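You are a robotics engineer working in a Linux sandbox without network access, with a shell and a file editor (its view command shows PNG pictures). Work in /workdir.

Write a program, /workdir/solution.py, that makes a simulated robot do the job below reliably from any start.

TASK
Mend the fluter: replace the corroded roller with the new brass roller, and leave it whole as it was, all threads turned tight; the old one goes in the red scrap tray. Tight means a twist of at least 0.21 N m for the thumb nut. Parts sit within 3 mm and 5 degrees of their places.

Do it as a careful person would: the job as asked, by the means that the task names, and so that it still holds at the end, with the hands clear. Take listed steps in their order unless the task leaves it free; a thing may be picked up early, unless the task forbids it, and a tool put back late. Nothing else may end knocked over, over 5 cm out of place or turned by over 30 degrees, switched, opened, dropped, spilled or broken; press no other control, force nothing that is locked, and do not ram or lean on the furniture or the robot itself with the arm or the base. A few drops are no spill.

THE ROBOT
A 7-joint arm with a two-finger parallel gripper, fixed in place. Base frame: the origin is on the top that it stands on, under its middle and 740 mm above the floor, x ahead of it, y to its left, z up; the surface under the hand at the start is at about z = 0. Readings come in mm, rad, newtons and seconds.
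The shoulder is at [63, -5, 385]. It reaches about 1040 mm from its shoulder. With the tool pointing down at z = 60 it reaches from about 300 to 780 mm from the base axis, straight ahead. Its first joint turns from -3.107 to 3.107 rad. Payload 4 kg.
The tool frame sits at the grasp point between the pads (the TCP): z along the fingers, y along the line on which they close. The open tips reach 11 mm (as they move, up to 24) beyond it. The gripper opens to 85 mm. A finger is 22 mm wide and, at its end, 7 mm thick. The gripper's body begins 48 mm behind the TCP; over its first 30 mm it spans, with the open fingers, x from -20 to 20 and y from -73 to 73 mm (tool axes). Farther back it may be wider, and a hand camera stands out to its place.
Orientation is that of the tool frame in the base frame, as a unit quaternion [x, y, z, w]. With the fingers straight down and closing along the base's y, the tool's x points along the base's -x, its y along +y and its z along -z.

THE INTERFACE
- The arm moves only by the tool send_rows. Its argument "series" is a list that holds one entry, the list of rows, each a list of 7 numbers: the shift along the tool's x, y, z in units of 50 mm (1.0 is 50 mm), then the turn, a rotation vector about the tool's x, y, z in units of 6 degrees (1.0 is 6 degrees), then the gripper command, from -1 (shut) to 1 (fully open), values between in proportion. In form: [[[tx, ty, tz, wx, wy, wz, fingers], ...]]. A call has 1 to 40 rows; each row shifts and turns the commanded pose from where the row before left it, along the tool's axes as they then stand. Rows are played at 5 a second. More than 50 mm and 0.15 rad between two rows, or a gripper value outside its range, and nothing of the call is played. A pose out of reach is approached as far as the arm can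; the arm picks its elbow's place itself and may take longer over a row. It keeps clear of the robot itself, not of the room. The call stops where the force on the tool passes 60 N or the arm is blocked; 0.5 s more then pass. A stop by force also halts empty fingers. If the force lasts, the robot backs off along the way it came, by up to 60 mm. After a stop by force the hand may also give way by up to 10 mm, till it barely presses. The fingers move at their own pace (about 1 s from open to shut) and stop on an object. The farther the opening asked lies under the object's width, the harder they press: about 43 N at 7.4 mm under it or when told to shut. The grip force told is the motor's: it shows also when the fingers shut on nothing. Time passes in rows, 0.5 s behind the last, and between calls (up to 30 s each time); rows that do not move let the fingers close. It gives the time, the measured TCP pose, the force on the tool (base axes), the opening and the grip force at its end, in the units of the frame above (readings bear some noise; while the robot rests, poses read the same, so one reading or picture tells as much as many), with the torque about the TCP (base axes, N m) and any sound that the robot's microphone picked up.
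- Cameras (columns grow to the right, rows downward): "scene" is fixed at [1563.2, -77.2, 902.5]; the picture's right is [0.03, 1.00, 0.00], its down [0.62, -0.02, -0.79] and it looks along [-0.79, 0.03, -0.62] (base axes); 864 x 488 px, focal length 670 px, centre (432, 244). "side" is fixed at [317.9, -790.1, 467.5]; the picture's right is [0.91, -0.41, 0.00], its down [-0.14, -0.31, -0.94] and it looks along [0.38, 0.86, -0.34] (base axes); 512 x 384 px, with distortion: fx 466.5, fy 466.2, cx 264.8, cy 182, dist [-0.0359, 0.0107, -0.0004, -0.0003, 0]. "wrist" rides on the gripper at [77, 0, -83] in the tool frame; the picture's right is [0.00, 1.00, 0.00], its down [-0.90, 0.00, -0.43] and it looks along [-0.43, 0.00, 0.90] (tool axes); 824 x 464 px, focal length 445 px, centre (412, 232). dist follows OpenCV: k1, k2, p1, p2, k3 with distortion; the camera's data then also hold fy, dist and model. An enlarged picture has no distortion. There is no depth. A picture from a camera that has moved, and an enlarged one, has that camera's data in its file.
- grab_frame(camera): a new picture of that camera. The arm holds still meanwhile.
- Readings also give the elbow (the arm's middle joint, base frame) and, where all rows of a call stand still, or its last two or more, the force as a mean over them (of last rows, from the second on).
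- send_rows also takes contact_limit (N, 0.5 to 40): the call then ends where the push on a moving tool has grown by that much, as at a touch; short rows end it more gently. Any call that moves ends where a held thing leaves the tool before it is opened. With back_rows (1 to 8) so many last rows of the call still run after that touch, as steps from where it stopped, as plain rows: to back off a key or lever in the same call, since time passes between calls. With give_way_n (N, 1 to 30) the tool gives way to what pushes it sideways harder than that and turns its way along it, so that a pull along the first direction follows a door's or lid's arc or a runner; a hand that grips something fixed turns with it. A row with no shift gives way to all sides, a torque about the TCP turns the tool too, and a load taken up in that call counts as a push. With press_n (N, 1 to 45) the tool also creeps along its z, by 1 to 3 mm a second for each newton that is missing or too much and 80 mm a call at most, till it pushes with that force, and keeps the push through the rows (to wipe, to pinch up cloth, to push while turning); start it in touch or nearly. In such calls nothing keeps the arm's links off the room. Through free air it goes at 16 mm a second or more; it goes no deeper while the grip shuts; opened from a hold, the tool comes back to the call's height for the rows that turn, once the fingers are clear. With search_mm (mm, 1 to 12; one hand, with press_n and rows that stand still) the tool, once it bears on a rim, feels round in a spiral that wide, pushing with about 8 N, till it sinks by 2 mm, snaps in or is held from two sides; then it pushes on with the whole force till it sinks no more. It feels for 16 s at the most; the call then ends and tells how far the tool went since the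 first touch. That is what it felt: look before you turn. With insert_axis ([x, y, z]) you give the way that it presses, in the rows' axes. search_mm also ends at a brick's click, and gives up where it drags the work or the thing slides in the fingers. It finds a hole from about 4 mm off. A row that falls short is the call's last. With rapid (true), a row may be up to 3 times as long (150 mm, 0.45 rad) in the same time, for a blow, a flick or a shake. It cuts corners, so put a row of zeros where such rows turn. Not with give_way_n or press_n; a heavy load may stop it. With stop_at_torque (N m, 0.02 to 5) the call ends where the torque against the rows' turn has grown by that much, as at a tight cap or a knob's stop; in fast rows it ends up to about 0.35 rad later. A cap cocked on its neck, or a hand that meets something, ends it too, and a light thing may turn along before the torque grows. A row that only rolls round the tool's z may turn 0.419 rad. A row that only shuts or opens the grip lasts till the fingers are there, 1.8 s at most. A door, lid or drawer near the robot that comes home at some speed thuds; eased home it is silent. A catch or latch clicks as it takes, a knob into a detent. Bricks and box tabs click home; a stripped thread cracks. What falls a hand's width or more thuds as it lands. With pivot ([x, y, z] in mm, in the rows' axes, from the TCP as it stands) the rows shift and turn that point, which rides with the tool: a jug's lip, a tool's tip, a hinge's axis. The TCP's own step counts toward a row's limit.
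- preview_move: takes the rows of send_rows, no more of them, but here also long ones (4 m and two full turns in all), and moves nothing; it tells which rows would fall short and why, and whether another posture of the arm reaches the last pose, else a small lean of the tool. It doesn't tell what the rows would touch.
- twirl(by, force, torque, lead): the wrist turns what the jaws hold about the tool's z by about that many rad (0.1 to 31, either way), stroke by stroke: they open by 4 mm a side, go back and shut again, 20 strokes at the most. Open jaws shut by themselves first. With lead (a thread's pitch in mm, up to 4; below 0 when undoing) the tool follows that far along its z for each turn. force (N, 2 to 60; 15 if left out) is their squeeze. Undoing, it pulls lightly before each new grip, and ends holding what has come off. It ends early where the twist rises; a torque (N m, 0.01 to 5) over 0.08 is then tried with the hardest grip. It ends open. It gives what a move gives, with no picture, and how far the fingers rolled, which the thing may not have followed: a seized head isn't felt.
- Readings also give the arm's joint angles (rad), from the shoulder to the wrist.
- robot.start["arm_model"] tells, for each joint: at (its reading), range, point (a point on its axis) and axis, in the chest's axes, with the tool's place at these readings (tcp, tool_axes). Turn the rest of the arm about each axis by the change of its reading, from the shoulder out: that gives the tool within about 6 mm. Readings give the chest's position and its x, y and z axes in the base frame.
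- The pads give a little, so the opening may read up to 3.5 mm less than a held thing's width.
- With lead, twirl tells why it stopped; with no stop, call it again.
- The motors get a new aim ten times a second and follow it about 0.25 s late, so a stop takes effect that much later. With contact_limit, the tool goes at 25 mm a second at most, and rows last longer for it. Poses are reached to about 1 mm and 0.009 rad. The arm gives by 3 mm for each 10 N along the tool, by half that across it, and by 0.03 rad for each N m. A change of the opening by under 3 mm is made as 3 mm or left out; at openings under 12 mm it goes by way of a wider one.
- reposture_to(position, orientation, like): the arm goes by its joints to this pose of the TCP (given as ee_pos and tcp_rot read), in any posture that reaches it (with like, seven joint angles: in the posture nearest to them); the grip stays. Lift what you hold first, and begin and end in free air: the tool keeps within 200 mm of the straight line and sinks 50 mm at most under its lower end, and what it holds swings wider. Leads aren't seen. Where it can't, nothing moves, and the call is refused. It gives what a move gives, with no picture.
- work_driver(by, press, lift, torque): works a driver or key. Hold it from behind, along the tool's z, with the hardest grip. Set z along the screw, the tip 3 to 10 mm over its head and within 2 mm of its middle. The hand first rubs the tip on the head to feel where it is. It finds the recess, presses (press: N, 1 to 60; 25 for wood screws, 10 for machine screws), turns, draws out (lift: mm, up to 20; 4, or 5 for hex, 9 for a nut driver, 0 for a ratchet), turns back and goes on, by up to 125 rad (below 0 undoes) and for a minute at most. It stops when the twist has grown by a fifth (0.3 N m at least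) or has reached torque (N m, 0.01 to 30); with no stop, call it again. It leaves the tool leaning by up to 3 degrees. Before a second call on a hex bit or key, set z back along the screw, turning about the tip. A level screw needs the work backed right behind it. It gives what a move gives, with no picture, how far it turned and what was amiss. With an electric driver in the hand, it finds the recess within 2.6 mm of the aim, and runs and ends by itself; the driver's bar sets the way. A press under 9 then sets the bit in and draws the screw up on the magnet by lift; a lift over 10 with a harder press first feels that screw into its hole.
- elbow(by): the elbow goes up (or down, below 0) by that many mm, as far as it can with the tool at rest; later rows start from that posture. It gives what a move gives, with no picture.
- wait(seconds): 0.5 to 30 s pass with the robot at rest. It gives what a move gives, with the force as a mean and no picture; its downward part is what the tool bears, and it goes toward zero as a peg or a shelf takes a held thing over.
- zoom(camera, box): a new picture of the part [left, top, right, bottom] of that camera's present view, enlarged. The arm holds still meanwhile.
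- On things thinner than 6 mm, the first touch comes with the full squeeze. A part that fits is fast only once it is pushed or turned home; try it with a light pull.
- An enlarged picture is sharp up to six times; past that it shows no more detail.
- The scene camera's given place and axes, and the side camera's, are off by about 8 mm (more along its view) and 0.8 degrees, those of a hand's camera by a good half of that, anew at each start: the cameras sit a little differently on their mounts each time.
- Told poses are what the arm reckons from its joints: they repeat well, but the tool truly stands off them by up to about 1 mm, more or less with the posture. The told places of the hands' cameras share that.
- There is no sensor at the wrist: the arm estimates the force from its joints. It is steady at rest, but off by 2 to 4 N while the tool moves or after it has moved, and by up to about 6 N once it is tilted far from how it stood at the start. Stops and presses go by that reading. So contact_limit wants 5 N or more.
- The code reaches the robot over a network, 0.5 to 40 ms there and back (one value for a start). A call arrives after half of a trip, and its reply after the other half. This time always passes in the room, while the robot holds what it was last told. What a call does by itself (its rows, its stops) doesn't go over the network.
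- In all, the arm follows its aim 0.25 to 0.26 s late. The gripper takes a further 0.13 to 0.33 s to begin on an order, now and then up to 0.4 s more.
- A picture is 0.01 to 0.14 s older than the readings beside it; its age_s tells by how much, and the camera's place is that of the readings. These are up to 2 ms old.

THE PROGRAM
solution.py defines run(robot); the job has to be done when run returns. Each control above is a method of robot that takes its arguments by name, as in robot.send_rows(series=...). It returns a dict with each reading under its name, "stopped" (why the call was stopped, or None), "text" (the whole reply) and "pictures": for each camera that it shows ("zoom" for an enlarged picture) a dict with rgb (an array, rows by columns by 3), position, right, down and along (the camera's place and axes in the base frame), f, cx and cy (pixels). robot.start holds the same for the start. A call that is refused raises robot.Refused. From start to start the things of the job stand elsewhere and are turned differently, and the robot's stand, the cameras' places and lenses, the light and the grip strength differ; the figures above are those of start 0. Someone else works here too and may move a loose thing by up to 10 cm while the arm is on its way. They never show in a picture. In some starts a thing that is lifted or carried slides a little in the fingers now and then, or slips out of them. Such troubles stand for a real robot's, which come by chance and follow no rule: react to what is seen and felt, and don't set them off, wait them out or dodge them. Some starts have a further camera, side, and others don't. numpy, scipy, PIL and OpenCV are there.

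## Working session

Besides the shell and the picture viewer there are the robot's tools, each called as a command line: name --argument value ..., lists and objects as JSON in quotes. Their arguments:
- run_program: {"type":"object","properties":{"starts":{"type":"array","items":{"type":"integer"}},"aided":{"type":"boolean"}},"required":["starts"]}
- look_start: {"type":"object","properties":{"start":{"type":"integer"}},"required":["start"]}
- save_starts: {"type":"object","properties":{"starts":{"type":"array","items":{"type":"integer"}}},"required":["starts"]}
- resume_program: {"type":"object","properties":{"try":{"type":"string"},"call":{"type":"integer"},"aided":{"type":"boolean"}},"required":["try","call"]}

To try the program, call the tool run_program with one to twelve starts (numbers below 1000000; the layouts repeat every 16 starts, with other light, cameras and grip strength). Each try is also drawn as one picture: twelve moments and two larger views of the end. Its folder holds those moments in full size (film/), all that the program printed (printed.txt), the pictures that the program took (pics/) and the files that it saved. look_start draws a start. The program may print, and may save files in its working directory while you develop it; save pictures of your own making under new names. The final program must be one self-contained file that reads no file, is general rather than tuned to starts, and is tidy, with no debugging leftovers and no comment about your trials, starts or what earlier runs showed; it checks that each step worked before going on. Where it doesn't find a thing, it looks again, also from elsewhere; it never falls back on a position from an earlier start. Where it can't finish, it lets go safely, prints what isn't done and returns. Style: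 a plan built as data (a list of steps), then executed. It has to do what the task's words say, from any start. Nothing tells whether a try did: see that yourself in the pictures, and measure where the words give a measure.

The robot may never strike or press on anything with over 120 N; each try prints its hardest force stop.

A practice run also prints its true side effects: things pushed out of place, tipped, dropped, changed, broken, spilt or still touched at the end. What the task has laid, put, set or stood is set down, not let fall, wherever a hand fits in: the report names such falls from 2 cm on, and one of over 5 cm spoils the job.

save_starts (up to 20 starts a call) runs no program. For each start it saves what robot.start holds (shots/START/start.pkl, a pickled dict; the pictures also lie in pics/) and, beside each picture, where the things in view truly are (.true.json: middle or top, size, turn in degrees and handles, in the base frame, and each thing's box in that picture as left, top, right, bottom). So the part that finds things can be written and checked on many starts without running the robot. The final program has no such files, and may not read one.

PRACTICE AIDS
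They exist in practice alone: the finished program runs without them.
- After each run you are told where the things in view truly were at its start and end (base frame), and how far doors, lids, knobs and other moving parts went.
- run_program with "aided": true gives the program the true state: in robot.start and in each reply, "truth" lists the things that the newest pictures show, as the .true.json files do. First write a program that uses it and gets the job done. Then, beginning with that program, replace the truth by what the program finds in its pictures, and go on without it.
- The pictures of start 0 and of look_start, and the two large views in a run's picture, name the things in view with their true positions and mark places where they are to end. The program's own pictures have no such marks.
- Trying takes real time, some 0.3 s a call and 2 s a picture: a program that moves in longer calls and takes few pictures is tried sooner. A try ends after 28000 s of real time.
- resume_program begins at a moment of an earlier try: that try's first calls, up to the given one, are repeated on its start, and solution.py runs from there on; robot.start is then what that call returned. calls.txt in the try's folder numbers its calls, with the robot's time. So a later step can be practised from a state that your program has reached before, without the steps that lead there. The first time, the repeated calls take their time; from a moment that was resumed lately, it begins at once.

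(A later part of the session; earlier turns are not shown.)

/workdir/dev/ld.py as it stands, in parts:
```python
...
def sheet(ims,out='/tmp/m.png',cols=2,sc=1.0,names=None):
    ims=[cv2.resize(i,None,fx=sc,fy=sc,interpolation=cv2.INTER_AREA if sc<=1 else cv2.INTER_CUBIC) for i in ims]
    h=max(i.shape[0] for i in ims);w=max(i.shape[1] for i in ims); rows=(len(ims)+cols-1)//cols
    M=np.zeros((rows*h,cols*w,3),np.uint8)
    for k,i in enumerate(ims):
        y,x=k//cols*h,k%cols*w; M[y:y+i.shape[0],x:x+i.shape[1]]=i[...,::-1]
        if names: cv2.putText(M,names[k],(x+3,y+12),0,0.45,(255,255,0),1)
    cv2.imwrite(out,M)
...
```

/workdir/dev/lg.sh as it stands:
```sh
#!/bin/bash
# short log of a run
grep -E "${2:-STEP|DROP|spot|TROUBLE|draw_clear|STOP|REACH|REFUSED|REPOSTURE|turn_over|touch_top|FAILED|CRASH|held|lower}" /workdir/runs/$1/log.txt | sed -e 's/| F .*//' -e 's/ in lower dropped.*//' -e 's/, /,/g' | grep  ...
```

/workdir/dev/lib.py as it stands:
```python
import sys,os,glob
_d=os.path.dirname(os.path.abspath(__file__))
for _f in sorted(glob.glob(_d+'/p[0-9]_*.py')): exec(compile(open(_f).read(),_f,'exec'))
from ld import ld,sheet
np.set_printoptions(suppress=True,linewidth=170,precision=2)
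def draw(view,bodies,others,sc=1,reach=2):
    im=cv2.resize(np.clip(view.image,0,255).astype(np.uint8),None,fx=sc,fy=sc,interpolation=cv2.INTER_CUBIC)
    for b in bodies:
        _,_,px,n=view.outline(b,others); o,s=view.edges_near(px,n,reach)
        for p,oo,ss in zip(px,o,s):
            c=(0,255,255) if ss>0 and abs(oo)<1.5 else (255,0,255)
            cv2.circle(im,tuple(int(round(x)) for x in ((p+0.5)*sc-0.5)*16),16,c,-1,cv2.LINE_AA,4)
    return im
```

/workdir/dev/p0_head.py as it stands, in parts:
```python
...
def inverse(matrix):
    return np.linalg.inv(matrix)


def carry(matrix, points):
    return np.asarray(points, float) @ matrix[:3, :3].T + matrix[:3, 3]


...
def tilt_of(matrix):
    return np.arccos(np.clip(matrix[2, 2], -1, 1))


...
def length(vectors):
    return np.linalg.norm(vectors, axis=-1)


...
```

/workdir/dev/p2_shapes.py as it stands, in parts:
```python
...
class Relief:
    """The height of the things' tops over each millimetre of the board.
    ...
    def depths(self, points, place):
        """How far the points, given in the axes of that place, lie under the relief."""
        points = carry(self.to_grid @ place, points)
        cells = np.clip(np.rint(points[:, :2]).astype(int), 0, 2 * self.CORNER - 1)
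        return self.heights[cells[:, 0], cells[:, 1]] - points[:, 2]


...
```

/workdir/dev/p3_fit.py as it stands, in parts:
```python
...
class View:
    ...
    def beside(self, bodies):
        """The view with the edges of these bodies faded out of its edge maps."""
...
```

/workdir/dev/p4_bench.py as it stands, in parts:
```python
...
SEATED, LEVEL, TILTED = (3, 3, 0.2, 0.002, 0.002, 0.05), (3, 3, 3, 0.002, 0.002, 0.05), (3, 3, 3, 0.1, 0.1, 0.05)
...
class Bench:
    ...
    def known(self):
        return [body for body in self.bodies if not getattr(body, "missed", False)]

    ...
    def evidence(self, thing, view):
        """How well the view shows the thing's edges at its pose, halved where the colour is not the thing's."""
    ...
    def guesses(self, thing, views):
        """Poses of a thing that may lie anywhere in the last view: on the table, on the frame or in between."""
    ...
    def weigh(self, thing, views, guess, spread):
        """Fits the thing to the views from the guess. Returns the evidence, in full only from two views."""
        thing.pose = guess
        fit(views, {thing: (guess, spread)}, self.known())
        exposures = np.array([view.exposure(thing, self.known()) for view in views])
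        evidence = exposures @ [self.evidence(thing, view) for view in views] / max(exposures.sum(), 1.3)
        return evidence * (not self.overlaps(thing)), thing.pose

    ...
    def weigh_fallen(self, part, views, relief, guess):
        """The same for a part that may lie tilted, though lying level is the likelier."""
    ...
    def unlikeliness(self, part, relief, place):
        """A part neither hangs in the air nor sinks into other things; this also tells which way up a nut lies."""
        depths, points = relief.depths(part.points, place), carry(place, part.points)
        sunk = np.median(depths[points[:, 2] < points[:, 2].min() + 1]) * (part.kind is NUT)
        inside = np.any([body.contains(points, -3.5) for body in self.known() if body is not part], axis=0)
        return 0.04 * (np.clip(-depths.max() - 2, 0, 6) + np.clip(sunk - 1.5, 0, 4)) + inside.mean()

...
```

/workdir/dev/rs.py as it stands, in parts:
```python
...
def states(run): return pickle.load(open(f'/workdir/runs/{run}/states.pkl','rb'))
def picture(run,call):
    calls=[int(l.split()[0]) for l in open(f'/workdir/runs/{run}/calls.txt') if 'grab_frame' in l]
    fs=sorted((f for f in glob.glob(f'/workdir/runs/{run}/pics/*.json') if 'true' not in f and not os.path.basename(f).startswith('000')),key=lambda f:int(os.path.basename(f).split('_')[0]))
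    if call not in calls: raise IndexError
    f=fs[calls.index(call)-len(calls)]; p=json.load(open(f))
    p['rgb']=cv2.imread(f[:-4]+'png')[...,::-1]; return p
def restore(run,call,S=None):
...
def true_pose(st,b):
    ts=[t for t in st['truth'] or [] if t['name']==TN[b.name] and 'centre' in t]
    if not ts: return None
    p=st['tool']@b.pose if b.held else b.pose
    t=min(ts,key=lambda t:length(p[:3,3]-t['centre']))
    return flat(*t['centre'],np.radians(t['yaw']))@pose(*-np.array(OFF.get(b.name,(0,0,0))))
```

```bash
cd /workdir/dev; ./lg.sh 021_start14 | tail -60; echo ======; ./lg.sh 021_start3 | tail -50
```

```text
 0 0.0 STEP 0 survey [-0.1,0.6,-0.8,1.5,0.4,1.2,2.4]
 11 16.8 spot tray 2 0.88 [240.4,-98.2,9.0,1.2,-0.0] up 1.00 ERR [-0.9,-0.4,-0.0] yaw -1.8 tilt 0
 11 16.8 STEP 1 unscrew knob-side nut [-0.3,0.7,-0.2,1.6,0.2,0.9,0.8]
 50 121.8 STEP 2 move knob-side nut knob-side mat [-0.6,1.0,-0.9,1.4,0.8,1.1,1.9]
 51 121.8 STOP stopped in row 6: the held thing left the tool; the commanded pose is now the measured one [-0.2,-0.6,-1.0]
 51 123.4 !! TROUBLE in lower the part slipped out of the fingers [51.7,22.4,169.2,47.3,-0.2] 0.0
 61 134.8 spot knob-side nut 2 0.97 [59.2,5.6,114.3,-45.0,-0.0] up 1.00 ERR [-0.4,-0.5,1.3] yaw 33.0 tilt 0
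 73 156.8 held knob-side nut 0.95 [-0.5,-0.0,11.9,-0.0] ERR [-0.6,-0.5,0.4] yaw 16.9 tilt 0
 75 160.7 lower knob-side nut knob-side mat True 
 80 165.8 STEP 3 unscrew far nut [-0.2,0.8,-0.3,1.8,0.4,0.5,-0.4]
 120 266.9 STEP 4 move far nut far mat [-0.8,0.9,-1.0,1.7,0.9,1.0,1.8]
 122 269.4 !! DROP far nut [-53.2,31.8,167.6,58.1,0.0]
 132 280.2 spot far nut 2 0.71 [-63.0,167.0,0.6,-45.0,0.0] up -1.00 ERR [0.6,2.6,-8.4] yaw 24.0 tilt 131
 139 298.3 draw_clear far nut [-54.0,157.8,0.6,-45.0,0.2] [-53.9,157.9,55.7,-44.9,-0.1]
 149 306.4 spot far nut 2 0.99 [-63.2,154.2,1.3,-45.0,-0.0] up -1.00 ERR [-1.0,-0.4,1.3] yaw 31.0 tilt 180
 155 322.6 !! TROUBLE in reach_for the fingers met something on their way to the far nut [-65.8,139.0,33.2,-104.8,-34.7] 43.2
 166 334.7 spot far nut 2 0.97 [-63.1,154.6,0.8,-45.0,-0.0] up -1.00 
 174 355.0 draw_clear far nut [-75.5,154.2,0.6,-45.0,-0.8] [-75.3,154.0,55.3,0.2,0.0]
 185 364.8 spot far nut 2 0.96 [-70.2,154.3,1.1,-45.0,0.0] up -1.00 
 190 382.2 !! TROUBLE in reach_for the hand met something on its way down [-80.5,113.7,50.7,75.6,53.3] 43.2
 198 392.1 REPOSTURE [-1.056,1.257,-1.559,1.168,0.339,1.96,1.726] -> [-0.255,0.478,-0.002,1.312,0.002,1.351,0.005] None
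 204 411.4 !! TROUBLE in reach_for the fingers met something on their way to the far nut [-73.3,139.7,33.2,-104.7,-34.6] 43.6
 215 423.2 spot far nut 2 0.97 [-70.4,154.2,1.5,-45.0,-0.0] up -1.00 
 223 443.6 draw_clear far nut [-82.7,154.2,1.5,-45.0,-0.7] [-82.4,153.8,55.5,-0.0,0.1]
 234 453.6 spot far nut 2 0.96 [-79.8,154.4,1.3,-45.0,-0.0] up -1.00 
 240 473.2 !! TROUBLE in reach_for the fingers met something on their way to the far nut [-85.8,133.2,30.6,74.9,54.3] 43.2
 247 482.4 REPOSTURE [-1.096,1.155,-1.405,1.257,0.222,1.88,1.831] -> [-0.248,0.478,-0.012,1.314,0.009,1.349,-0.002] None
 253 494.6 spot far nut 2 0.99 [-79.9,154.3,1.2,-45.0,-0.0] up -1.00 
 261 514.8 draw_clear far nut [-92.2,154.3,1.2,-45.0,-0.8] [-91.4,155.0,54.8,-0.0,0.3]
 272 525.0 spot far nut 2 0.99 [-86.7,154.4,1.6,-45.0,0.0] up -1.00 ERR [-0.5,-0.2,1.6] yaw 26.0 tilt 180
 280 545.6 draw_clear far nut [-99.1,154.3,1.5,-45.0,-0.7] [-99.5,153.2,55.1,-0.0,-0.2]
 291 556.0 spot far nut 2 0.99 [-95.4,154.2,2.0,-45.0,0.0] up -1.00 ERR [-0.7,-0.4,2.0] yaw 25.0 tilt 180
 299 576.8 draw_clear far nut [-81.8,154.3,2.0,-45.0,-0.4] [-82.2,154.3,56.2,-0.0,0.0]
 310 588.2 spot far nut 2 0.99 [-86.1,154.6,1.2,-45.0,-0.0] up -1.00 ERR [-0.6,-0.6,1.2] yaw 25.0 tilt 180
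 316 605.4 !! TROUBLE in reach_for the fingers met something on their way to the far nut [-89.5,138.7,32.0,-104.8,-44.7] 43.6
 327 618.7 spot far nut 2 0.99 [-86.3,154.6,1.2,-45.0,-0.0] up -1.00 ERR [-0.8,-0.6,1.2] yaw 25.0 tilt 180
 335 639.0 draw_clear far nut [-98.9,154.6,1.2,-45.0,-0.6] [-98.4,155.6,55.3,0.2,0.1]
 346 649.3 spot far nut 2 0.97 [-95.4,154.4,1.6,-45.0,-0.0] up -1.00 
 354 669.8 draw_clear far nut [-107.7,154.3,1.5,-45.0,-0.6] [-107.8,153.9,55.5,0.1,-0.2]
 365 681.4 spot far nut 2 0.99 [-101.6,154.6,1.3,-45.0,-0.0] up -1.00 
 373 702.7 draw_clear far nut [-88.1,154.5,1.2,-45.0,-0.6] [-88.5,154.4,55.5,0.1,-0.1]
 384 714.2 spot far nut 2 1.00 [-93.6,154.3,1.9,-45.0,-0.0] up -1.00 ERR [-1.1,-0.9,1.9] yaw 24.0 tilt 180
 389 731.7 !! TROUBLE in reach_for the hand met something on its way down [-84.1,120.7,78.7,104.3,43.8] 43.2
 402 760.3 STOP stopped in row 7: the held thing left the tool; the commanded pose is now the measured one [-0.1,0.5,-2.1]
 402 762.0 !! TROUBLE in lift the part slipped out of the fingers [-95.7,144.2,120.1,74.9,54.5] 0.0
 402 762.0 !! FAILED the part slipped out of the fingers
 402 762.0 STEP 5 recover [-1.1,1.6,-1.3,1.5,0.7,1.6,1.9]
======
 504 979.6 spot far nut 4 0.57 [247.6,-154.6,27.5,-1.0,-0.0] up 0.02 ERR [192.6,-144.8,-78.6] yaw -7.0 tilt 0
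 507 986.4 spot far nut 4 0.87 [224.1,-169.7,23.2,-4.4,0.1] up -0.01 ERR [169.8,-145.9,-82.7] yaw -10.4 tilt 0
 514 1006.3 !! TROUBLE in close_on the far nut is not between the fingers [223.9,-181.9,35.2,-94.4,-35.6] 0.0
 525 1018.6 spot far nut 2 0.59 [256.4,-96.8,32.0,-88.6,-0.0] up 0.03 ERR [208.6,-79.9,-74.2] yaw 85.4 tilt 0
 528 1025.5 spot far nut 3 0.57 [257.3,-98.2,31.3,-87.5,-0.0] up 0.04 ERR [209.4,-81.1,-74.9] yaw 86.5 tilt 0
 531 1035.8 spot far nut 4 0.55 [281.8,-104.8,25.1,-93.0,0.1] up -0.05 ERR [220.0,-87.7,-80.5] yaw 81.0 tilt 0
 535 1045.8 spot far nut 4 0.62 [253.3,-146.5,28.5,-100.6,-0.1] up 0.04 ERR [205.3,-131.1,-77.8] yaw 73.4 tilt 0
 538 1053.3 spot far nut 4 0.55 [253.4,-146.5,28.2,-99.7,-0.1] up 0.04 ERR [205.4,-130.9,-78.1] yaw 74.3 tilt 0
 541 1060.6 spot far nut 4 0.65 [-49.2,3.6,118.5,-135.0,-0.0] up 1.00 ERR [2.0,-5.2,-0.5] yaw -2.0 tilt 49
 544 1068.1 spot far nut 4 0.63 [-50.4,6.5,119.8,-135.1,-0.0] up 1.00 ERR [0.8,-2.2,0.8] yaw -2.1 tilt 49
 547 1075.2 spot far nut 4 0.59 [-50.4,6.4,119.7,-135.2,-3.6] up 1.00 ERR [0.7,-1.7,0.7] yaw -2.1 tilt 49
 550 1083.7 !! TROUBLE in find the far nut is not to be seen [-50.4,0.0,190.5,-135.2,-3.5] 43.0
 560 1092.2 spot far nut 2 0.66 [-50.6,6.0,119.9,-135.4,-6.4] up 0.99 ERR [0.7,-1.7,1.0] yaw -2.4 tilt 49
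 563 1099.4 spot far nut 3 0.62 [-50.6,6.5,119.7,-135.1,-0.0] up 1.00 ERR [0.5,-2.2,0.7] yaw -2.1 tilt 49
 566 1109.8 spot far nut 4 0.56 [-50.8,6.5,119.5,-135.1,-0.0] up 1.00 ERR [0.4,-2.2,0.5] yaw -2.1 tilt 49
 570 1120.2 spot far nut 4 0.55 [-50.9,6.5,119.0,-135.1,-0.0] up 1.00 ERR [0.3,-2.3,0.0] yaw -2.1 tilt 49
 573 1127.5 spot far nut 4 0.58 [127.6,-156.7,17.6,179.0,0.0] up -0.03 ERR [72.8,-132.9,-88.2] yaw -7.0 tilt 0
 576 1136.2 spot far nut 4 0.58 [-49.5,5.1,115.3,-135.0,-0.0] up 1.00 ERR [1.7,-3.6,-3.7] yaw -2.0 tilt 49
 579 1143.8 spot far nut 4 0.63 [-49.3,4.1,117.0,-135.0,-0.0] up 1.00 ERR [1.9,-4.7,-2.0] yaw -2.0 tilt 49
 582 1151.2 spot far nut 4 0.59 [-50.3,6.6,119.5,-135.2,-0.0] up 1.00 ERR [0.9,-2.1,0.5] yaw -2.2 tilt 49
 585 1159.8 !! TROUBLE in find the far nut is not to be seen [-50.7,6.5,190.7,-135.4,-0.0] 44.1
 595 1168.7 spot far nut 2 0.64 [-50.5,7.2,119.1,-135.0,-0.0] up 1.00 ERR [0.7,-1.6,0.1] yaw -2.0 tilt 49
 598 1175.9 spot far nut 3 0.60 [-50.5,6.6,120.4,-135.1,-0.0] up 1.00 ERR [0.7,-2.2,1.4] yaw -2.0 tilt 49
 601 1186.3 spot far nut 4 0.53 [-50.7,6.6,119.9,-135.0,-0.0] up 1.00 ERR [0.5,-2.2,0.9] yaw -2.0 tilt 49
 605 1196.7 spot far nut 4 0.51 [-50.8,6.5,118.8,-135.0,-0.0] up 1.00 ERR [0.4,-2.2,-0.2] yaw -2.0 tilt 49
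 608 1203.7 spot far nut 4 0.50 [-51.3,6.6,118.7,-135.0,-0.0] up 1.00 ERR [-0.1,-2.1,-0.3] yaw -1.9 tilt 49
 611 1211.2 spot far nut 4 0.61 [-49.4,4.8,116.6,-135.0,-0.0] up 1.00 ERR [1.8,-3.9,-2.4] yaw -2.0 tilt 49
 614 1218.7 spot far nut 4 0.64 [-49.4,4.6,116.9,-135.0,0.0] up 1.00 ERR [1.8,-4.2,-2.1] yaw -2.0 tilt 49
 617 1227.0 spot far nut 4 0.58 [-49.4,4.7,116.8,-135.1,-0.0] up 1.00 ERR [1.8,-4.0,-2.2] yaw -2.0 tilt 49
 620 1234.9 !! TROUBLE in find the far nut is not to be seen [-49.7,4.8,188.3,-120.0,0.2] 44.1
 630 1243.3 spot far nut 2 0.65 [-49.3,4.5,116.5,-135.0,-0.0] up 1.00 ERR [1.9,-4.3,-2.5] yaw -2.0 tilt 49
 633 1250.8 spot far nut 3 0.61 [-50.5,6.4,120.2,-135.0,-0.0] up 1.00 ERR [0.7,-2.4,1.2] yaw -1.9 tilt 49
 636 1261.2 spot far nut 4 0.54 [-50.6,6.4,119.8,-135.0,-0.0] up 1.00 ERR [0.6,-2.3,0.8] yaw -2.0 tilt 49
 640 1271.4 spot far nut 4 0.53 [148.9,-114.9,36.9,-135.0,0.0] up -1.00 ERR [94.0,-98.1,-62.1] yaw 39.0 tilt 0
 643 1278.8 spot far nut 4 0.58 [148.5,-115.0,36.8,-135.0,0.0] up -1.00 ERR [93.6,-98.3,-62.2] yaw 39.0 tilt 0
 646 1286.2 spot far nut 4 0.60 [-49.4,4.9,116.4,-135.0,-0.0] up 1.00 ERR [1.8,-3.9,-2.6] yaw -2.0 tilt 49
 649 1294.1 spot far nut 4 0.62 [-49.4,4.6,117.0,-135.0,-0.0] up 1.00 ERR [1.8,-4.1,-2.0] yaw -2.0 tilt 49
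 652 1301.3 spot far nut 4 0.58 [-49.4,4.7,116.9,-135.0,-0.0] up 1.00 ERR [1.8,-4.0,-2.1] yaw -2.0 tilt 49
 655 1309.7 !! TROUBLE in find the far nut is not to be seen [-49.8,5.0,188.7,-120.0,-0.3] 44.1
 665 1318.1 spot far nut 2 0.66 [-50.5,7.1,119.1,-135.1,-0.0] up 1.00 ERR [0.6,-1.7,0.1] yaw -2.1 tilt 49
 668 1325.8 spot far nut 3 0.65 [-50.6,6.5,120.3,-135.1,-0.0] up 1.00 ERR [0.6,-2.3,1.3] yaw -2.1 tilt 49
 671 1336.7 spot far nut 4 0.66 [126.6,-119.5,53.1,175.5,-0.0] up 0.00 ERR [72.3,-95.8,-53.0] yaw -10.5 tilt 0
 675 1347.4 spot far nut 4 0.57 [126.9,-119.5,52.5,173.6,-0.0] up -0.00 ERR [72.8,-95.8,-53.4] yaw -12.4 tilt 0
 678 1356.1 spot far nut 4 0.59 [126.1,-119.2,52.6,171.2,0.0] up 0.01 ERR [72.3,-95.5,-53.4] yaw -14.8 tilt 0
 681 1365.2 spot far nut 4 0.60 [-49.6,4.8,116.3,-135.1,-2.3] up 1.00 ERR [1.5,-3.4,-2.6] yaw -2.1 tilt 49
 684 1373.4 spot far nut 4 0.62 [-50.4,6.5,120.1,-135.1,-0.0] up 1.00 ERR [0.8,-2.3,1.1] yaw -2.0 tilt 49
 687 1380.7 spot far nut 4 0.59 [-50.4,6.3,119.5,-135.1,-3.5] up 1.00 ERR [0.7,-1.8,0.6] yaw -2.1 tilt 49
 690 1389.1 !! TROUBLE in find the far nut is not to be seen [-50.3,0.3,191.0,-135.4,-3.5] 43.0
 690 1389.1 !! FAILED the far nut is not to be seen
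 690 1389.1 STEP 14 recover [0.3,0.8,0.6,1.5,-0.4,1.0,0.4]
```

```bash
cd /workdir/dev; ./lg.sh 021_start18 | tail -40; echo; OMP_NUM_THREADS=1 timeout 560 python3 bench.py '^021' 2>&1 | tail -70
```

```text
 148 320.3 held far nut 0.96 [-0.5,-0.1,11.9,-0.0] ERR [-0.0,0.1,0.4] yaw -47.2 tilt 0
 150 324.2 lower far nut far mat True 
 155 329.3 STEP 5 move yoke bars [0.5,0.8,-0.3,2.0,0.6,0.5,-0.5]
 168 349.3 held yoke 0.92 [-0.6,-0.1,7.8,-0.1] ERR [-0.2,-0.1,0.0] yaw 0.0 tilt 1
 171 355.8 !! DROP yoke [-234.4,-5.1,38.3,-0.0,-0.1]
 171 355.8 !! TROUBLE in feel dropped [-233.6,-5.5,38.2,-0.0,-0.1] 76.0
 182 370.0 spot yoke 2 0.93 [-234.9,-6.0,34.6,0.1,-0.0] up 1.00 ERR [-0.5,-0.4,0.8] yaw 0.1 tilt 0
 194 402.5 held yoke 0.97 [0.1,-0.2,8.2,0.1] ERR [0.0,0.5,0.8] yaw -0.1 tilt 0
 196 407.4 lower yoke bars True 
 201 412.1 STEP 6 move top roller left cradle [-0.2,0.9,-0.6,1.9,0.8,0.6,0.6]
 213 428.8 !! DROP top roller [-78.6,32.6,165.0,-0.1,-0.0]
 223 438.8 spot top roller 2 0.88 [-96.5,124.0,24.7,11.4,2.8] up 1.00 ERR [0.1,-0.5,0.2] yaw 0.4 tilt 50
 236 471.2 held top roller 0.88 [0.3,0.0,13.0,0.0] ERR [-1.4,-0.4,-0.1] yaw 0.2 tilt 49
 238 476.4 lower top roller left cradle True 
 243 481.7 STEP 7 move corroded roller scrap tray [-0.1,0.7,-0.5,2.2,1.0,0.4,0.3]
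 261 509.2 held corroded roller 0.83 [-0.2,-0.2,12.9,-0.0] ERR [-0.9,0.2,-0.9] yaw -0.4 tilt 18
 263 515.4 lower corroded roller scrap tray True 
 270 524.1 STEP 8 move brass roller lower bearings [0.7,1.3,-0.6,0.5,0.6,1.3,0.6]
 280 539.4 !! DROP brass roller [225.1,-5.1,66.0,0.0,0.0]
 280 539.4 !! TROUBLE in lift dropped [225.5,-5.7,65.7,-0.1,0.2] 47.7
 291 552.5 spot brass roller 2 0.93 [225.7,-5.5,33.9,-0.2,-0.0] up 1.00 ERR [0.1,-0.7,0.9] yaw -0.2 tilt 13
 304 579.0 held brass roller 0.96 [0.3,-0.3,13.1,0.1] ERR [-0.2,-0.0,1.5] yaw -0.0 tilt 13
 307 589.7 lower brass roller lower bearings True 
 312 595.0 STEP 9 move top roller upper bearings [0.3,1.0,-0.6,1.6,0.7,0.8,0.4]
 326 617.6 held top roller 0.92 [0.1,-0.3,13.0,-0.0] ERR [-0.9,-0.0,-0.8] yaw -0.1 tilt 39
 328 625.2 lower top roller upper bearings True 
 333 630.6 STEP 10 move yoke top of the frame [0.3,0.9,-0.6,1.6,0.6,0.9,0.4]
 345 649.6 !! DROP yoke [-156.6,-3.4,165.0,-0.0,-0.1]
 355 659.5 spot yoke 2 0.52 [-16.0,171.8,35.2,-6.2,7.4] up 0.75 ERR [136.2,178.2,-7.9] yaw -6.2 tilt 1
 358 674.8 spot yoke 3 0.65 [-150.9,3.2,39.1,2.2,-6.8] up 0.99 ERR [-1.8,3.1,-6.6] yaw 2.2 tilt 1
 361 695.3 spot yoke 4 0.80 [-17.5,-24.0,8.8,0.0,-0.0] up -1.00 ERR [132.9,-24.4,-15.4] yaw 0.0 tilt 1
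 364 718.0 !! TROUBLE in take the yoke lies upside down [-17.8,-24.1,165.4,-55.5,0.1] 83.5
 370 722.3 !! TROUBLE in take the yoke lies upside down [-17.6,-23.0,165.4,-55.0,-0.1] 83.5
 376 726.7 !! TROUBLE in take the yoke lies upside down [-17.7,-21.9,164.8,-55.0,-0.1] 83.5
 382 730.9 !! TROUBLE in take the yoke lies upside down [-17.5,-22.2,165.6,-55.0,-0.1] 83.5
 388 735.0 !! TROUBLE in take the yoke lies upside down [-17.7,-22.3,165.3,-55.0,-0.1] 83.5
 394 739.3 !! TROUBLE in take the yoke lies upside down [-17.6,-22.7,165.1,-55.0,-0.1] 83.5
 400 743.6 !! TROUBLE in take the yoke lies upside down [-18.0,-22.0,164.9,-55.0,0.1] 83.5
 400 743.6 !! FAILED the yoke lies upside down
 400 743.6 STEP 11 recover [0.3,0.8,-0.5,1.5,0.5,0.9,-0.4]

FAIL 021_start14 far nut          212/2 0.97- unseen 3s
FAIL 021_start14 far nut          231/2 0.96- unseen 3s
FAIL 021_start14 far nut          250/2 0.99- unseen 3s
ok   021_start14 far nut          269/2 0.99+ err 1.7 tilt 180/180 at [-86. 155.   7.] 3s
ok   021_start14 far nut          288/2 0.99+ err 2.2 tilt 180/180 at [-95. 155.   7.] 3s
ok   021_start14 far nut          307/2 0.99+ err 1.5 tilt 180/180 at [-85. 155.   7.] 3s
ok   021_start14 far nut          324/2 0.99+ err 1.6 tilt 180/180 at [-85. 155.   7.] 3s
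FAIL 021_start14 far nut          343/2 0.97- unseen 3s
FAIL 021_start14 far nut          362/2 0.99- unseen 3s
ok   021_start14 far nut          381/2 1.00+ err 2.4 tilt 180/180 at [-93. 155.   7.] 3s
ok   021_start17 knob-side nut    59/2 0.99+ err 0.5 tilt 0/0 at [ 45. 103.  16.] 3s
ok   021_start17 yoke             153/2 0.97+ err 0.9 tilt 0/0 at [-235.   -0.   23.] 10s
ok   021_start17 yoke             297/2 0.93+ err 1.2 tilt 0/0 at [ 0. -1. 88.] 11s
ok   021_start17 knob-side nut    336/2 0.99+ err 1.2 tilt 180/180 at [ 5. 83. 16.] 3s
ok   021_start17 knob-side nut    355/2 0.95+ err 1.3 tilt 180/180 at [-3. 82. 16.] 3s
ok   021_start17 knob-side nut    376/2 0.88+ err 1.0 tilt 90/90 at [ 42. 105.  24.] 3s
ok   021_start17 knob-side nut    399/2 0.98+ err 1.5 tilt 0/0 at [ 89. 104.  16.] 3s
ok   021_start17 far nut          481/2 0.96+ err 0.7 tilt 0/0 at [-55.  16. 114.] 4s
ok   021_start18 knob-side nut    60/2 0.96+ err 1.7 tilt 0/0 at [ 43. 106.  16.] 4s
ok   021_start18 far nut          133/2 0.97+ err 0.4 tilt 0/0 at [-44. 104.  16.] 4s
ok   021_start18 yoke             179/2 0.93+ err 1.1 tilt 0/0 at [-234.   -6.   23.] 11s
ok   021_start18 top roller       220/2 0.88+ err 0.5 tilt 3/50 at [-87. 126.  25.] 8s
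ok   021_start18 brass roller     288/2 0.93+ err 1.2 tilt 0/13 at [226.  -5.  33.] 5s
FAIL 021_start18 yoke             352/4 0.52- 0.65- 0.80- err 136.0 tilt 180/1 at [-150.    0.   35.] 39s
ok   021_start23 yoke             130/2 0.92+ err 1.0 tilt 0/3 at [-193.   -5.   23.] 11s
ok   021_start23 yoke             263/2 0.95+ err 2.1 tilt 45/45 at [-108.    3.   59.] 12s
ok   021_start23 knob-side nut    305/2 0.95+ err 1.6 tilt 180/180 at [58. 66. 16.] 4s
ok   021_start23 knob-side nut    322/2 0.95+ err 1.2 tilt 180/180 at [58. 66. 16.] 4s
ok   021_start23 knob-side nut    339/2 0.97+ err 0.8 tilt 180/180 at [58. 66. 16.] 4s
ok   021_start23 knob-side nut    356/2 0.97+ err 1.8 tilt 180/180 at [58. 66. 16.] 4s
ok   021_start23 knob-side nut    373/2 0.98+ err 0.6 tilt 180/180 at [58. 66. 16.] 4s
ok   021_start23 knob-side nut    390/2 0.95+ err 0.8 tilt 180/180 at [58. 66. 16.] 4s
ok   021_start23 knob-side nut    407/2 0.95+ err 1.0 tilt 180/180 at [58. 66. 16.] 4s
ok   021_start23 knob-side nut    424/2 0.97+ err 1.3 tilt 180/180 at [58. 66. 16.] 4s
ok   021_start23 knob-side nut    441/2 0.95+ err 1.6 tilt 180/180 at [58. 66. 16.] 4s
ok   021_start23 knob-side nut    458/2 0.96+ err 0.9 tilt 180/180 at [58. 66. 16.] 4s
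ok   021_start23 knob-side nut    475/2 0.97+ err 1.7 tilt 180/180 at [58. 66. 16.] 4s
ok   021_start23 knob-side nut    492/2 0.96+ err 1.8 tilt 180/180 at [58. 66. 16.] 4s
ok   021_start23 knob-side nut    515/2 0.91+ err 1.0 tilt 90/90 at [ 47. 105.  24.] 4s
ok   021_start23 knob-side nut    536/2 0.99+ err 1.4 tilt 0/0 at [ 92. 106.  16.] 4s
ok   021_start23 knob-side nut    556/2 0.95+ err 1.1 tilt 0/0 at [ 85. 101.  16.] 4s
ok   021_start24 corroded roller  175/3 0.41- 0.85+ err 2.2 tilt 0/174 at [ 201. -112.   26.] 10s
ok   021_start24 knob-side nut    287/2 0.97+ err 0.9 tilt 0/0 at [ 0. 92. 16.] 4s
ok   021_start24 knob-side nut    308/2 0.98+ err 1.7 tilt 0/0 at [ 1. 94. 16.] 4s
ok   021_start24 far nut          412/2 0.97+ err 0.6 tilt 0/0 at [-56.  17. 114.] 4s
ok   021_start26 yoke             119/2 0.90+ err 1.6 tilt 0/0 at [ 0.  2. 88.] 12s
ok   021_start26 yoke             138/2 0.90+ err 0.8 tilt 0/0 at [ 0.  2. 88.] 12s
ok   021_start26 corroded roller  203/2 0.88+ err 1.5 tilt 0/138 at [159.  64.  22.] 5s
ok   021_start26 yoke             317/2 0.92+ err 1.5 tilt 0/0 at [-0.  1. 88.] 12s
ok   021_start26 knob-side nut    341/2 0.97+ err 1.9 tilt 0/0 at [ 65.  11. 106.] 4s
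ok   021_start26 far nut          422/2 0.95+ err 2.5 tilt 0/0 at [-48. 111.  16.] 4s
ok   021_start3 yoke             148/2 0.92+ err 0.8 tilt 3/3 at [-183.   -3.   23.] 12s
ok   021_start3 top roller       190/2 0.83+ err 0.8 tilt 3/52 at [-132.   65.   25.] 8s
ok   021_start3 brass roller     257/2 0.93+ err 0.5 tilt 0/13 at [225.  -5.  33.] 4s
ok   021_start3 top roller       300/2 0.91+ err 0.7 tilt 0/68 at [-96. 123.  24.] 8s
ok   021_start3 yoke             343/2 0.95+ err 1.1 tilt 0/1 at [ 0.  1. 89.] 12s
ok   021_start3 far nut          435/2 0.86+ err 1.4 tilt 8/12 at [-60. 154.   8.] 3s
FAIL 021_start3 far nut          456/9 0.67- 0.62- 0.56- 0.57- 0.63- 0.60- 0.64- 0.59- err 2.2 tilt 5/49 at [-51.   9. 112.] 41s
FAIL 021_start3 far nut          491/6 0.67- 0.62- 0.56- 0.57- 0.87- err 238.7 tilt 91/0 at [ 55. -17. 106.] 24s
FAIL 021_start3 far nut          522/9 0.59- 0.57- 0.55- 0.62- 0.55- 0.65- 0.63- 0.59- err 2.0 tilt 5/49 at [-51.   9. 112.] 39s
FAIL 021_start3 far nut          557/9 0.66- 0.62- 0.56- 0.55- 0.58- 0.58- 0.63- 0.59- err 2.3 tilt 0/49 at [-51.   9. 112.] 41s
FAIL 021_start3 far nut          592/9 0.64- 0.60- 0.53- 0.51- 0.50- 0.61- 0.64- 0.58- err 4.9 tilt 0/49 at [-51.   9. 112.] 42s
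FAIL 021_start3 far nut          627/9 0.65- 0.61- 0.54- 0.53- 0.58- 0.60- 0.62- 0.58- err 4.9 tilt 0/49 at [-51.   9. 112.] 42s
FAIL 021_start3 far nut          662/9 0.66- 0.65- 0.66- 0.57- 0.59- 0.60- 0.62- 0.59- err 2.0 tilt 5/49 at [-51.   9. 112.] 41s
ok   021_start9 knob-side nut    58/2 0.91+ err 1.8 tilt 180/180 at [57. 98. 16.] 4s
ok   021_start9 knob-side nut    79/2 0.84+ err 1.4 tilt 90/90 at [-89. 105.  24.] 4s
ok   021_start9 knob-side nut    102/2 0.97+ err 0.4 tilt 0/0 at [-92. 104.  16.] 4s
ok   021_start9 yoke             195/2 0.88+ err 1.4 tilt 0/0 at [-0. -0. 88.] 12s
ok   021_start9 far nut          408/2 0.98+ err 0.9 tilt 0/0 at [-45. 107.  16.] 3s
ok   021_start9 far nut          426/2 0.97+ err 0.3 tilt 0/0 at [49. 86. 16.] 4s
```

```bash
cd /workdir/dev; cat > /tmp/v1.py <<'E'
import sys; sys.path.insert(0,'/workdir/dev')
from rs import *
ims=[];names=[]
for run,c in (('021_start18',352),('021_start18',355),('021_start18',358),('021_start18',361),('021_start3',507),('021_start3',560)):
    ims.append(picture(run,c)['rgb']); names.append(f'{run} {c}')
sheet(ims,cols=2,sc=1.0,names=names)
E
python3 /tmp/v1.py; grep -n "feel\|grasp cost\|TROUBLE" ../runs/021_start14/log.txt | sed -n 10,50p | cut -c1-170
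```

```text
22:  75  160.7     feel True [45.3, 105.1, 35.5, -45.1, 0.1] goal z 30.9 [0.0, 0.5, 0.8]
24:  78  165.2     feel False [45.0, 105.9, 95.1, -45.2, 0.1] goal z 95.0 [-0.9, 0.9, -1.3]
28:  84  170.8     grasp cost 0.0 clash -2.7 [0.0, -0.0, 12.0, 0.0] open 43.4 lean 0
29:  85  172.6     feel False [-54.7, 17.3, 159.3, -60.1, -0.1] goal z 160.0 [0.6, -0.3, 0.7]
30:  86  174.9     feel False [-54.7, 17.6, 125.1, -60.1, -0.1] goal z 125.0 [-0.1, -1.7, 0.6]
34: 122  269.4 !! TROUBLE in lower dropped [-52.3, 36.8, 169.2, 50.3, -0.3] 51.1
37: 136  291.9     feel False [-63.4, 167.6, 79.5, -44.7, -0.5] goal z 78.4 [0.0, 0.4, 1.4]
38: 137  295.5     feel True [-63.1, 166.9, 40.3, -44.7, 0.1] goal z 25.4 [-1.2, 0.8, 1.3]
43: 152  311.9     grasp cost 5.1 clash -0.1 [6.4, -0.0, 24.5, 35.7] open 43.4 lean 35
44: 154  320.4     feel False [-70.3, 125.7, 51.9, -104.8, -34.8] goal z 53.7 [-0.8, -1.2, -0.1]
45: 155  322.6     feel True [-65.8, 139.0, 33.2, -104.8, -34.7] goal z 24.9 [1.2, -0.6, -1.1]
46: 155  322.6 !! TROUBLE in reach_for the fingers met something on their way to the far nut [-65.8, 139.0, 33.2, -104.8, -34.7] 43.2
49: 171  348.5     feel False [-62.8, 154.0, 78.2, 0.1, -0.0] goal z 78.4 [0.7, 0.2, 0.5]
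50: 172  352.2     feel True [-63.4, 153.9, 37.7, 0.1, -0.1] goal z 25.4 [1.3, -0.5, 1.0]
55: 188  370.5     grasp cost 8.5 clash -2.0 [-11.2, -0.0, 23.4, 55.1] open 43.4 lean 54
56: 190  382.2     feel True [-80.5, 113.7, 50.7, 75.6, 53.3] goal z 44.1 [-1.4, 1.1, 0.8]
57: 190  382.2 !! TROUBLE in reach_for the hand met something on its way down [-80.5, 113.7, 50.7, 75.6, 53.3] 43.2
60: 201  400.6     grasp cost 13.5 clash 0.0 [6.4, -0.0, 24.5, 35.8] open 43.4 lean 35
61: 203  409.1     feel False [-76.9, 125.9, 52.7, -104.7, -34.8] goal z 53.6 [0.5, 1.3, -0.9]
62: 204  411.4     feel True [-73.3, 139.7, 33.2, -104.7, -34.6] goal z 24.8 [0.8, 0.5, 0.2]
63: 204  411.4 !! TROUBLE in reach_for the fingers met something on their way to the far nut [-73.3, 139.7, 33.2, -104.7, -34.6] 43.6
66: 220  437.1     feel False [-69.5, 153.4, 79.1, -0.2, 0.0] goal z 79.3 [0.2, 1.3, 0.4]
67: 221  440.8     feel True [-69.4, 153.6, 38.1, -0.2, 0.0] goal z 26.3 [0.8, 0.9, 0.9]
72: 237  459.6     grasp cost 16.7 clash -1.1 [-11.2, -0.0, 21.4, 55.1] open 43.4 lean 54
73: 239  471.0     feel False [-90.2, 115.0, 42.3, 74.6, 54.4] goal z 43.2 [-0.3, -0.3, 0.2]
74: 240  473.2     feel True [-85.8, 133.2, 30.6, 74.9, 54.3] goal z 22.9 [0.5, 0.5, -1.7]
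75: 240  473.2 !! TROUBLE in reach_for the fingers met something on their way to the far nut [-85.8, 133.2, 30.6, 74.9, 54.3] 43.2
79: 258  508.2     feel False [-78.3, 154.7, 78.6, -0.2, -0.0] goal z 79.0 [-0.1, -0.7, -0.6]
80: 259  511.9     feel True [-78.3, 154.8, 37.9, -0.2, -0.0] goal z 26.0 [1.0, 0.2, 1.4]
85: 277  539.1     feel False [-85.8, 154.3, 77.8, -0.0, -0.2] goal z 79.3 [-1.0, 0.5, -0.1]
86: 278  542.8     feel True [-85.8, 153.6, 37.9, -0.0, -0.1] goal z 26.3 [0.3, 0.6, -0.2]
91: 296  570.3     feel False [-95.1, 154.2, 80.1, -0.0, -0.0] goal z 79.8 [0.0, -0.2, 0.0]
92: 297  574.0     feel True [-95.0, 153.7, 37.8, -0.0, -0.1] goal z 26.8 [-0.3, 1.2, 0.9]
97: 313  594.2     grasp cost 18.9 clash -2.2 [10.7, -0.0, 24.0, 45.2] open 43.4 lean 45
98: 315  603.0     feel False [-94.8, 121.8, 50.5, -104.8, -44.8] goal z 50.6 [0.1, -0.7, -0.5]
99: 316  605.4     feel True [-89.5, 138.7, 32.0, -104.8, -44.7] goal z 25.8 [-1.2, 0.2, 2.1]
100: 316  605.4 !! TROUBLE in reach_for the fingers met something on their way to the far nut [-89.5, 138.7, 32.0, -104.8, -44.7] 43.6
103: 332  632.5     feel False [-85.6, 155.0, 78.1, 0.1, -0.0] goal z 79.0 [0.5, 0.4, 0.0]
104: 333  636.2     feel True [-85.2, 154.8, 37.9, 0.1, 0.0] goal z 26.0 [-0.1, -1.1, 1.3]
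109: 351  663.3     feel False [-94.8, 153.9, 77.9, -0.0, -0.0] goal z 79.3 [-1.1, 1.9, 1.8]
110: 352  667.0     feel True [-95.3, 153.9, 37.9, -0.0, -0.0] goal z 26.3 [-0.4, 0.0, 1.2]
```

View /tmp/m.png

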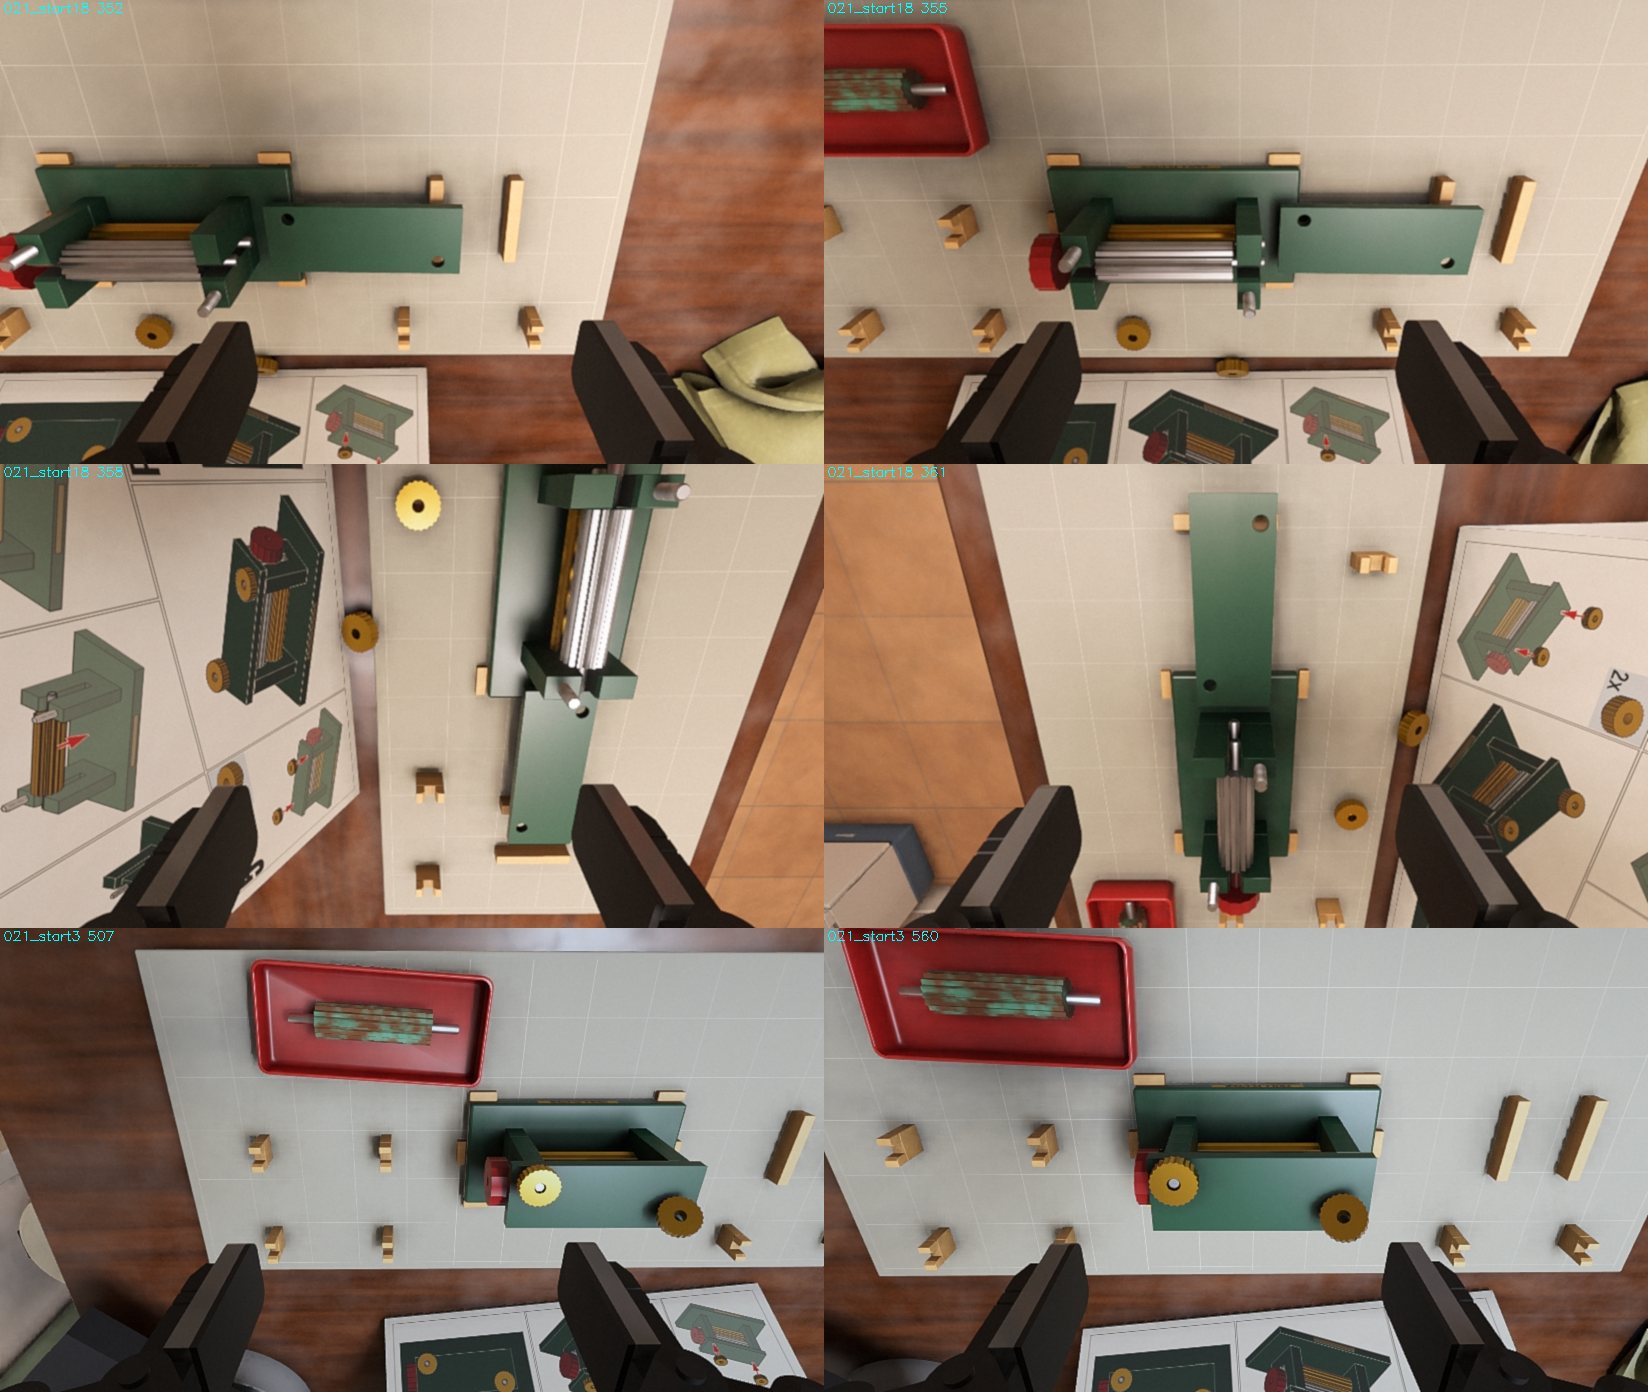

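```bash
cd /workdir/dev; mkdir -p old3; cp p*.py old3/; cat > /tmp/d1.py <<'E'
import sys; sys.path.insert(0,'/workdir/dev')
from rs import *
run='021_start18'; S=states(run); j,_,st=restore(run,352,S); b=j.bench; part=b.named['yoke']
views=[restore(run,c,S)[1] for c in (352,355,358,361)]
st=S[361]; print([t for t in st['truth'] if 'yoke' in t['name']])
tp=true_pose(st,part); loc=lambda m:(inverse(b.board.pose)@m)[:3,3]
others=[x for x in b.known() if x is not part]
relief=Relief(b.board.pose,others,carry(b.board.pose,(0,300,0)))
for n in (2,3,4):
    e,f=b.weigh(part,views[:n],tp,TILTED); print(n,'weigh',e,loc(f),np.degrees(tilt_of(f)),'unl',b.unlikeliness(part,relief,f),relief.depths(part.points,f).max(),[round(b.evidence(part,v),2) for v in views])
    novel=[v.beside(others) for v in views[:n]]
    gs=b.guesses(part,novel)
    for g in gs:
        if length(g[:3,3]-tp[:3,3])<25: 
            e,f=b.weigh_fallen(part,views[:n],relief,g); print('   ',loc(g),'up %.2f'%g[2,2],'->',round(e,2),loc(f),'up %.2f'%f[2,2])
E
OMP_NUM_THREADS=1 python3 /tmp/d1.py
```

```text
[{'name': 'green yoke', 'centre': [470.0, 169.0, 35.0], 'size': [144.0, 54.0, 22.0], 'yaw': 90.0, 'tilt': 1, 'foot_top_z': [23.0, 47.0]}]
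2 weigh 0.8694714529235564 [-150.21   -0.16   46.27] 1.2704849423016367 unl 0.24 -12.947660142949413 [0.8, 0.94, 0.89, 0.72]
    [-149.27   -9.96   66.5 ] up 1.00 -> 0.36 [-148.08   -9.29   64.79] up 0.99
    [-136.83    6.73   33.5 ] up 1.00 -> 0.43 [-136.35    5.56   33.98] up 1.00
    [-152.66   -7.57   42.5 ] up 0.99 -> 0.25 [-152.16   -6.62   41.68] up 1.00
    [-151.93    8.25   29.6 ] up 0.88 -> 0.44 [-151.92    7.9    26.94] up 0.70
    [-156.05  -11.46   50.6 ] up 0.87 -> 0.36 [-155.56  -10.28   51.04] up 0.85
    [-138.06   -7.06   55.  ] up 0.93 -> 0.32 [-137.84   -5.63   54.72] up 0.93
3 weigh 0.8866502069744026 [-150.55    0.2    45.57] 1.3171854227916957 unl 0.24 -12.339270628231827 [0.81, 0.94, 0.92, 0.69]
    [-160.34    0.8    45.5 ] up 1.00 -> 0.18 [-161.29    0.25   45.82] up 1.00
    [-134.16   -0.34   42.5 ] up 1.00 -> 0.38 [-134.12    0.13   45.16] up 1.00
    [-150.47    0.78   44.6 ] up 0.87 -> 0.46 [-150.23    1.37   44.9 ] up 0.91
    [-148.45    0.05   36.  ] up -1.00 -> 0.39 [-150.67    0.19   36.62] up -1.00
    [-173.67    1.16   39.  ] up -1.00 -> 0.21 [-172.9     0.3    37.14] up -1.00
    [-142.29    9.21   61.  ] up 0.95 -> 0.06 [-143.85    8.41   61.63] up 0.94
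4 weigh 0.8457410999697179 [-150.53    0.15   45.65] 1.3254243449723886 unl 0.24 -12.42462704154099 [0.81, 0.94, 0.93, 0.73]
    [-150.75   -1.51   45.5 ] up 1.00 -> 0.57 [-150.46    0.09   45.76] up 1.00
    [-174.15   -1.5    45.5 ] up 1.00 -> 0.19 [-171.73   -0.55   47.73] up 1.00
    [-152.52   -1.7    32.6 ] up 0.88 -> 0.55 [-151.1     0.19   45.58] up 1.00
    [-153.43   -1.53   24.  ] up -0.96 -> 0.41 [-153.34   -1.79   24.8 ] up -0.98
    [-135.1    -1.36   36.  ] up -1.00 -> 0.38 [-135.15   -0.32   37.  ] up -1.00
```

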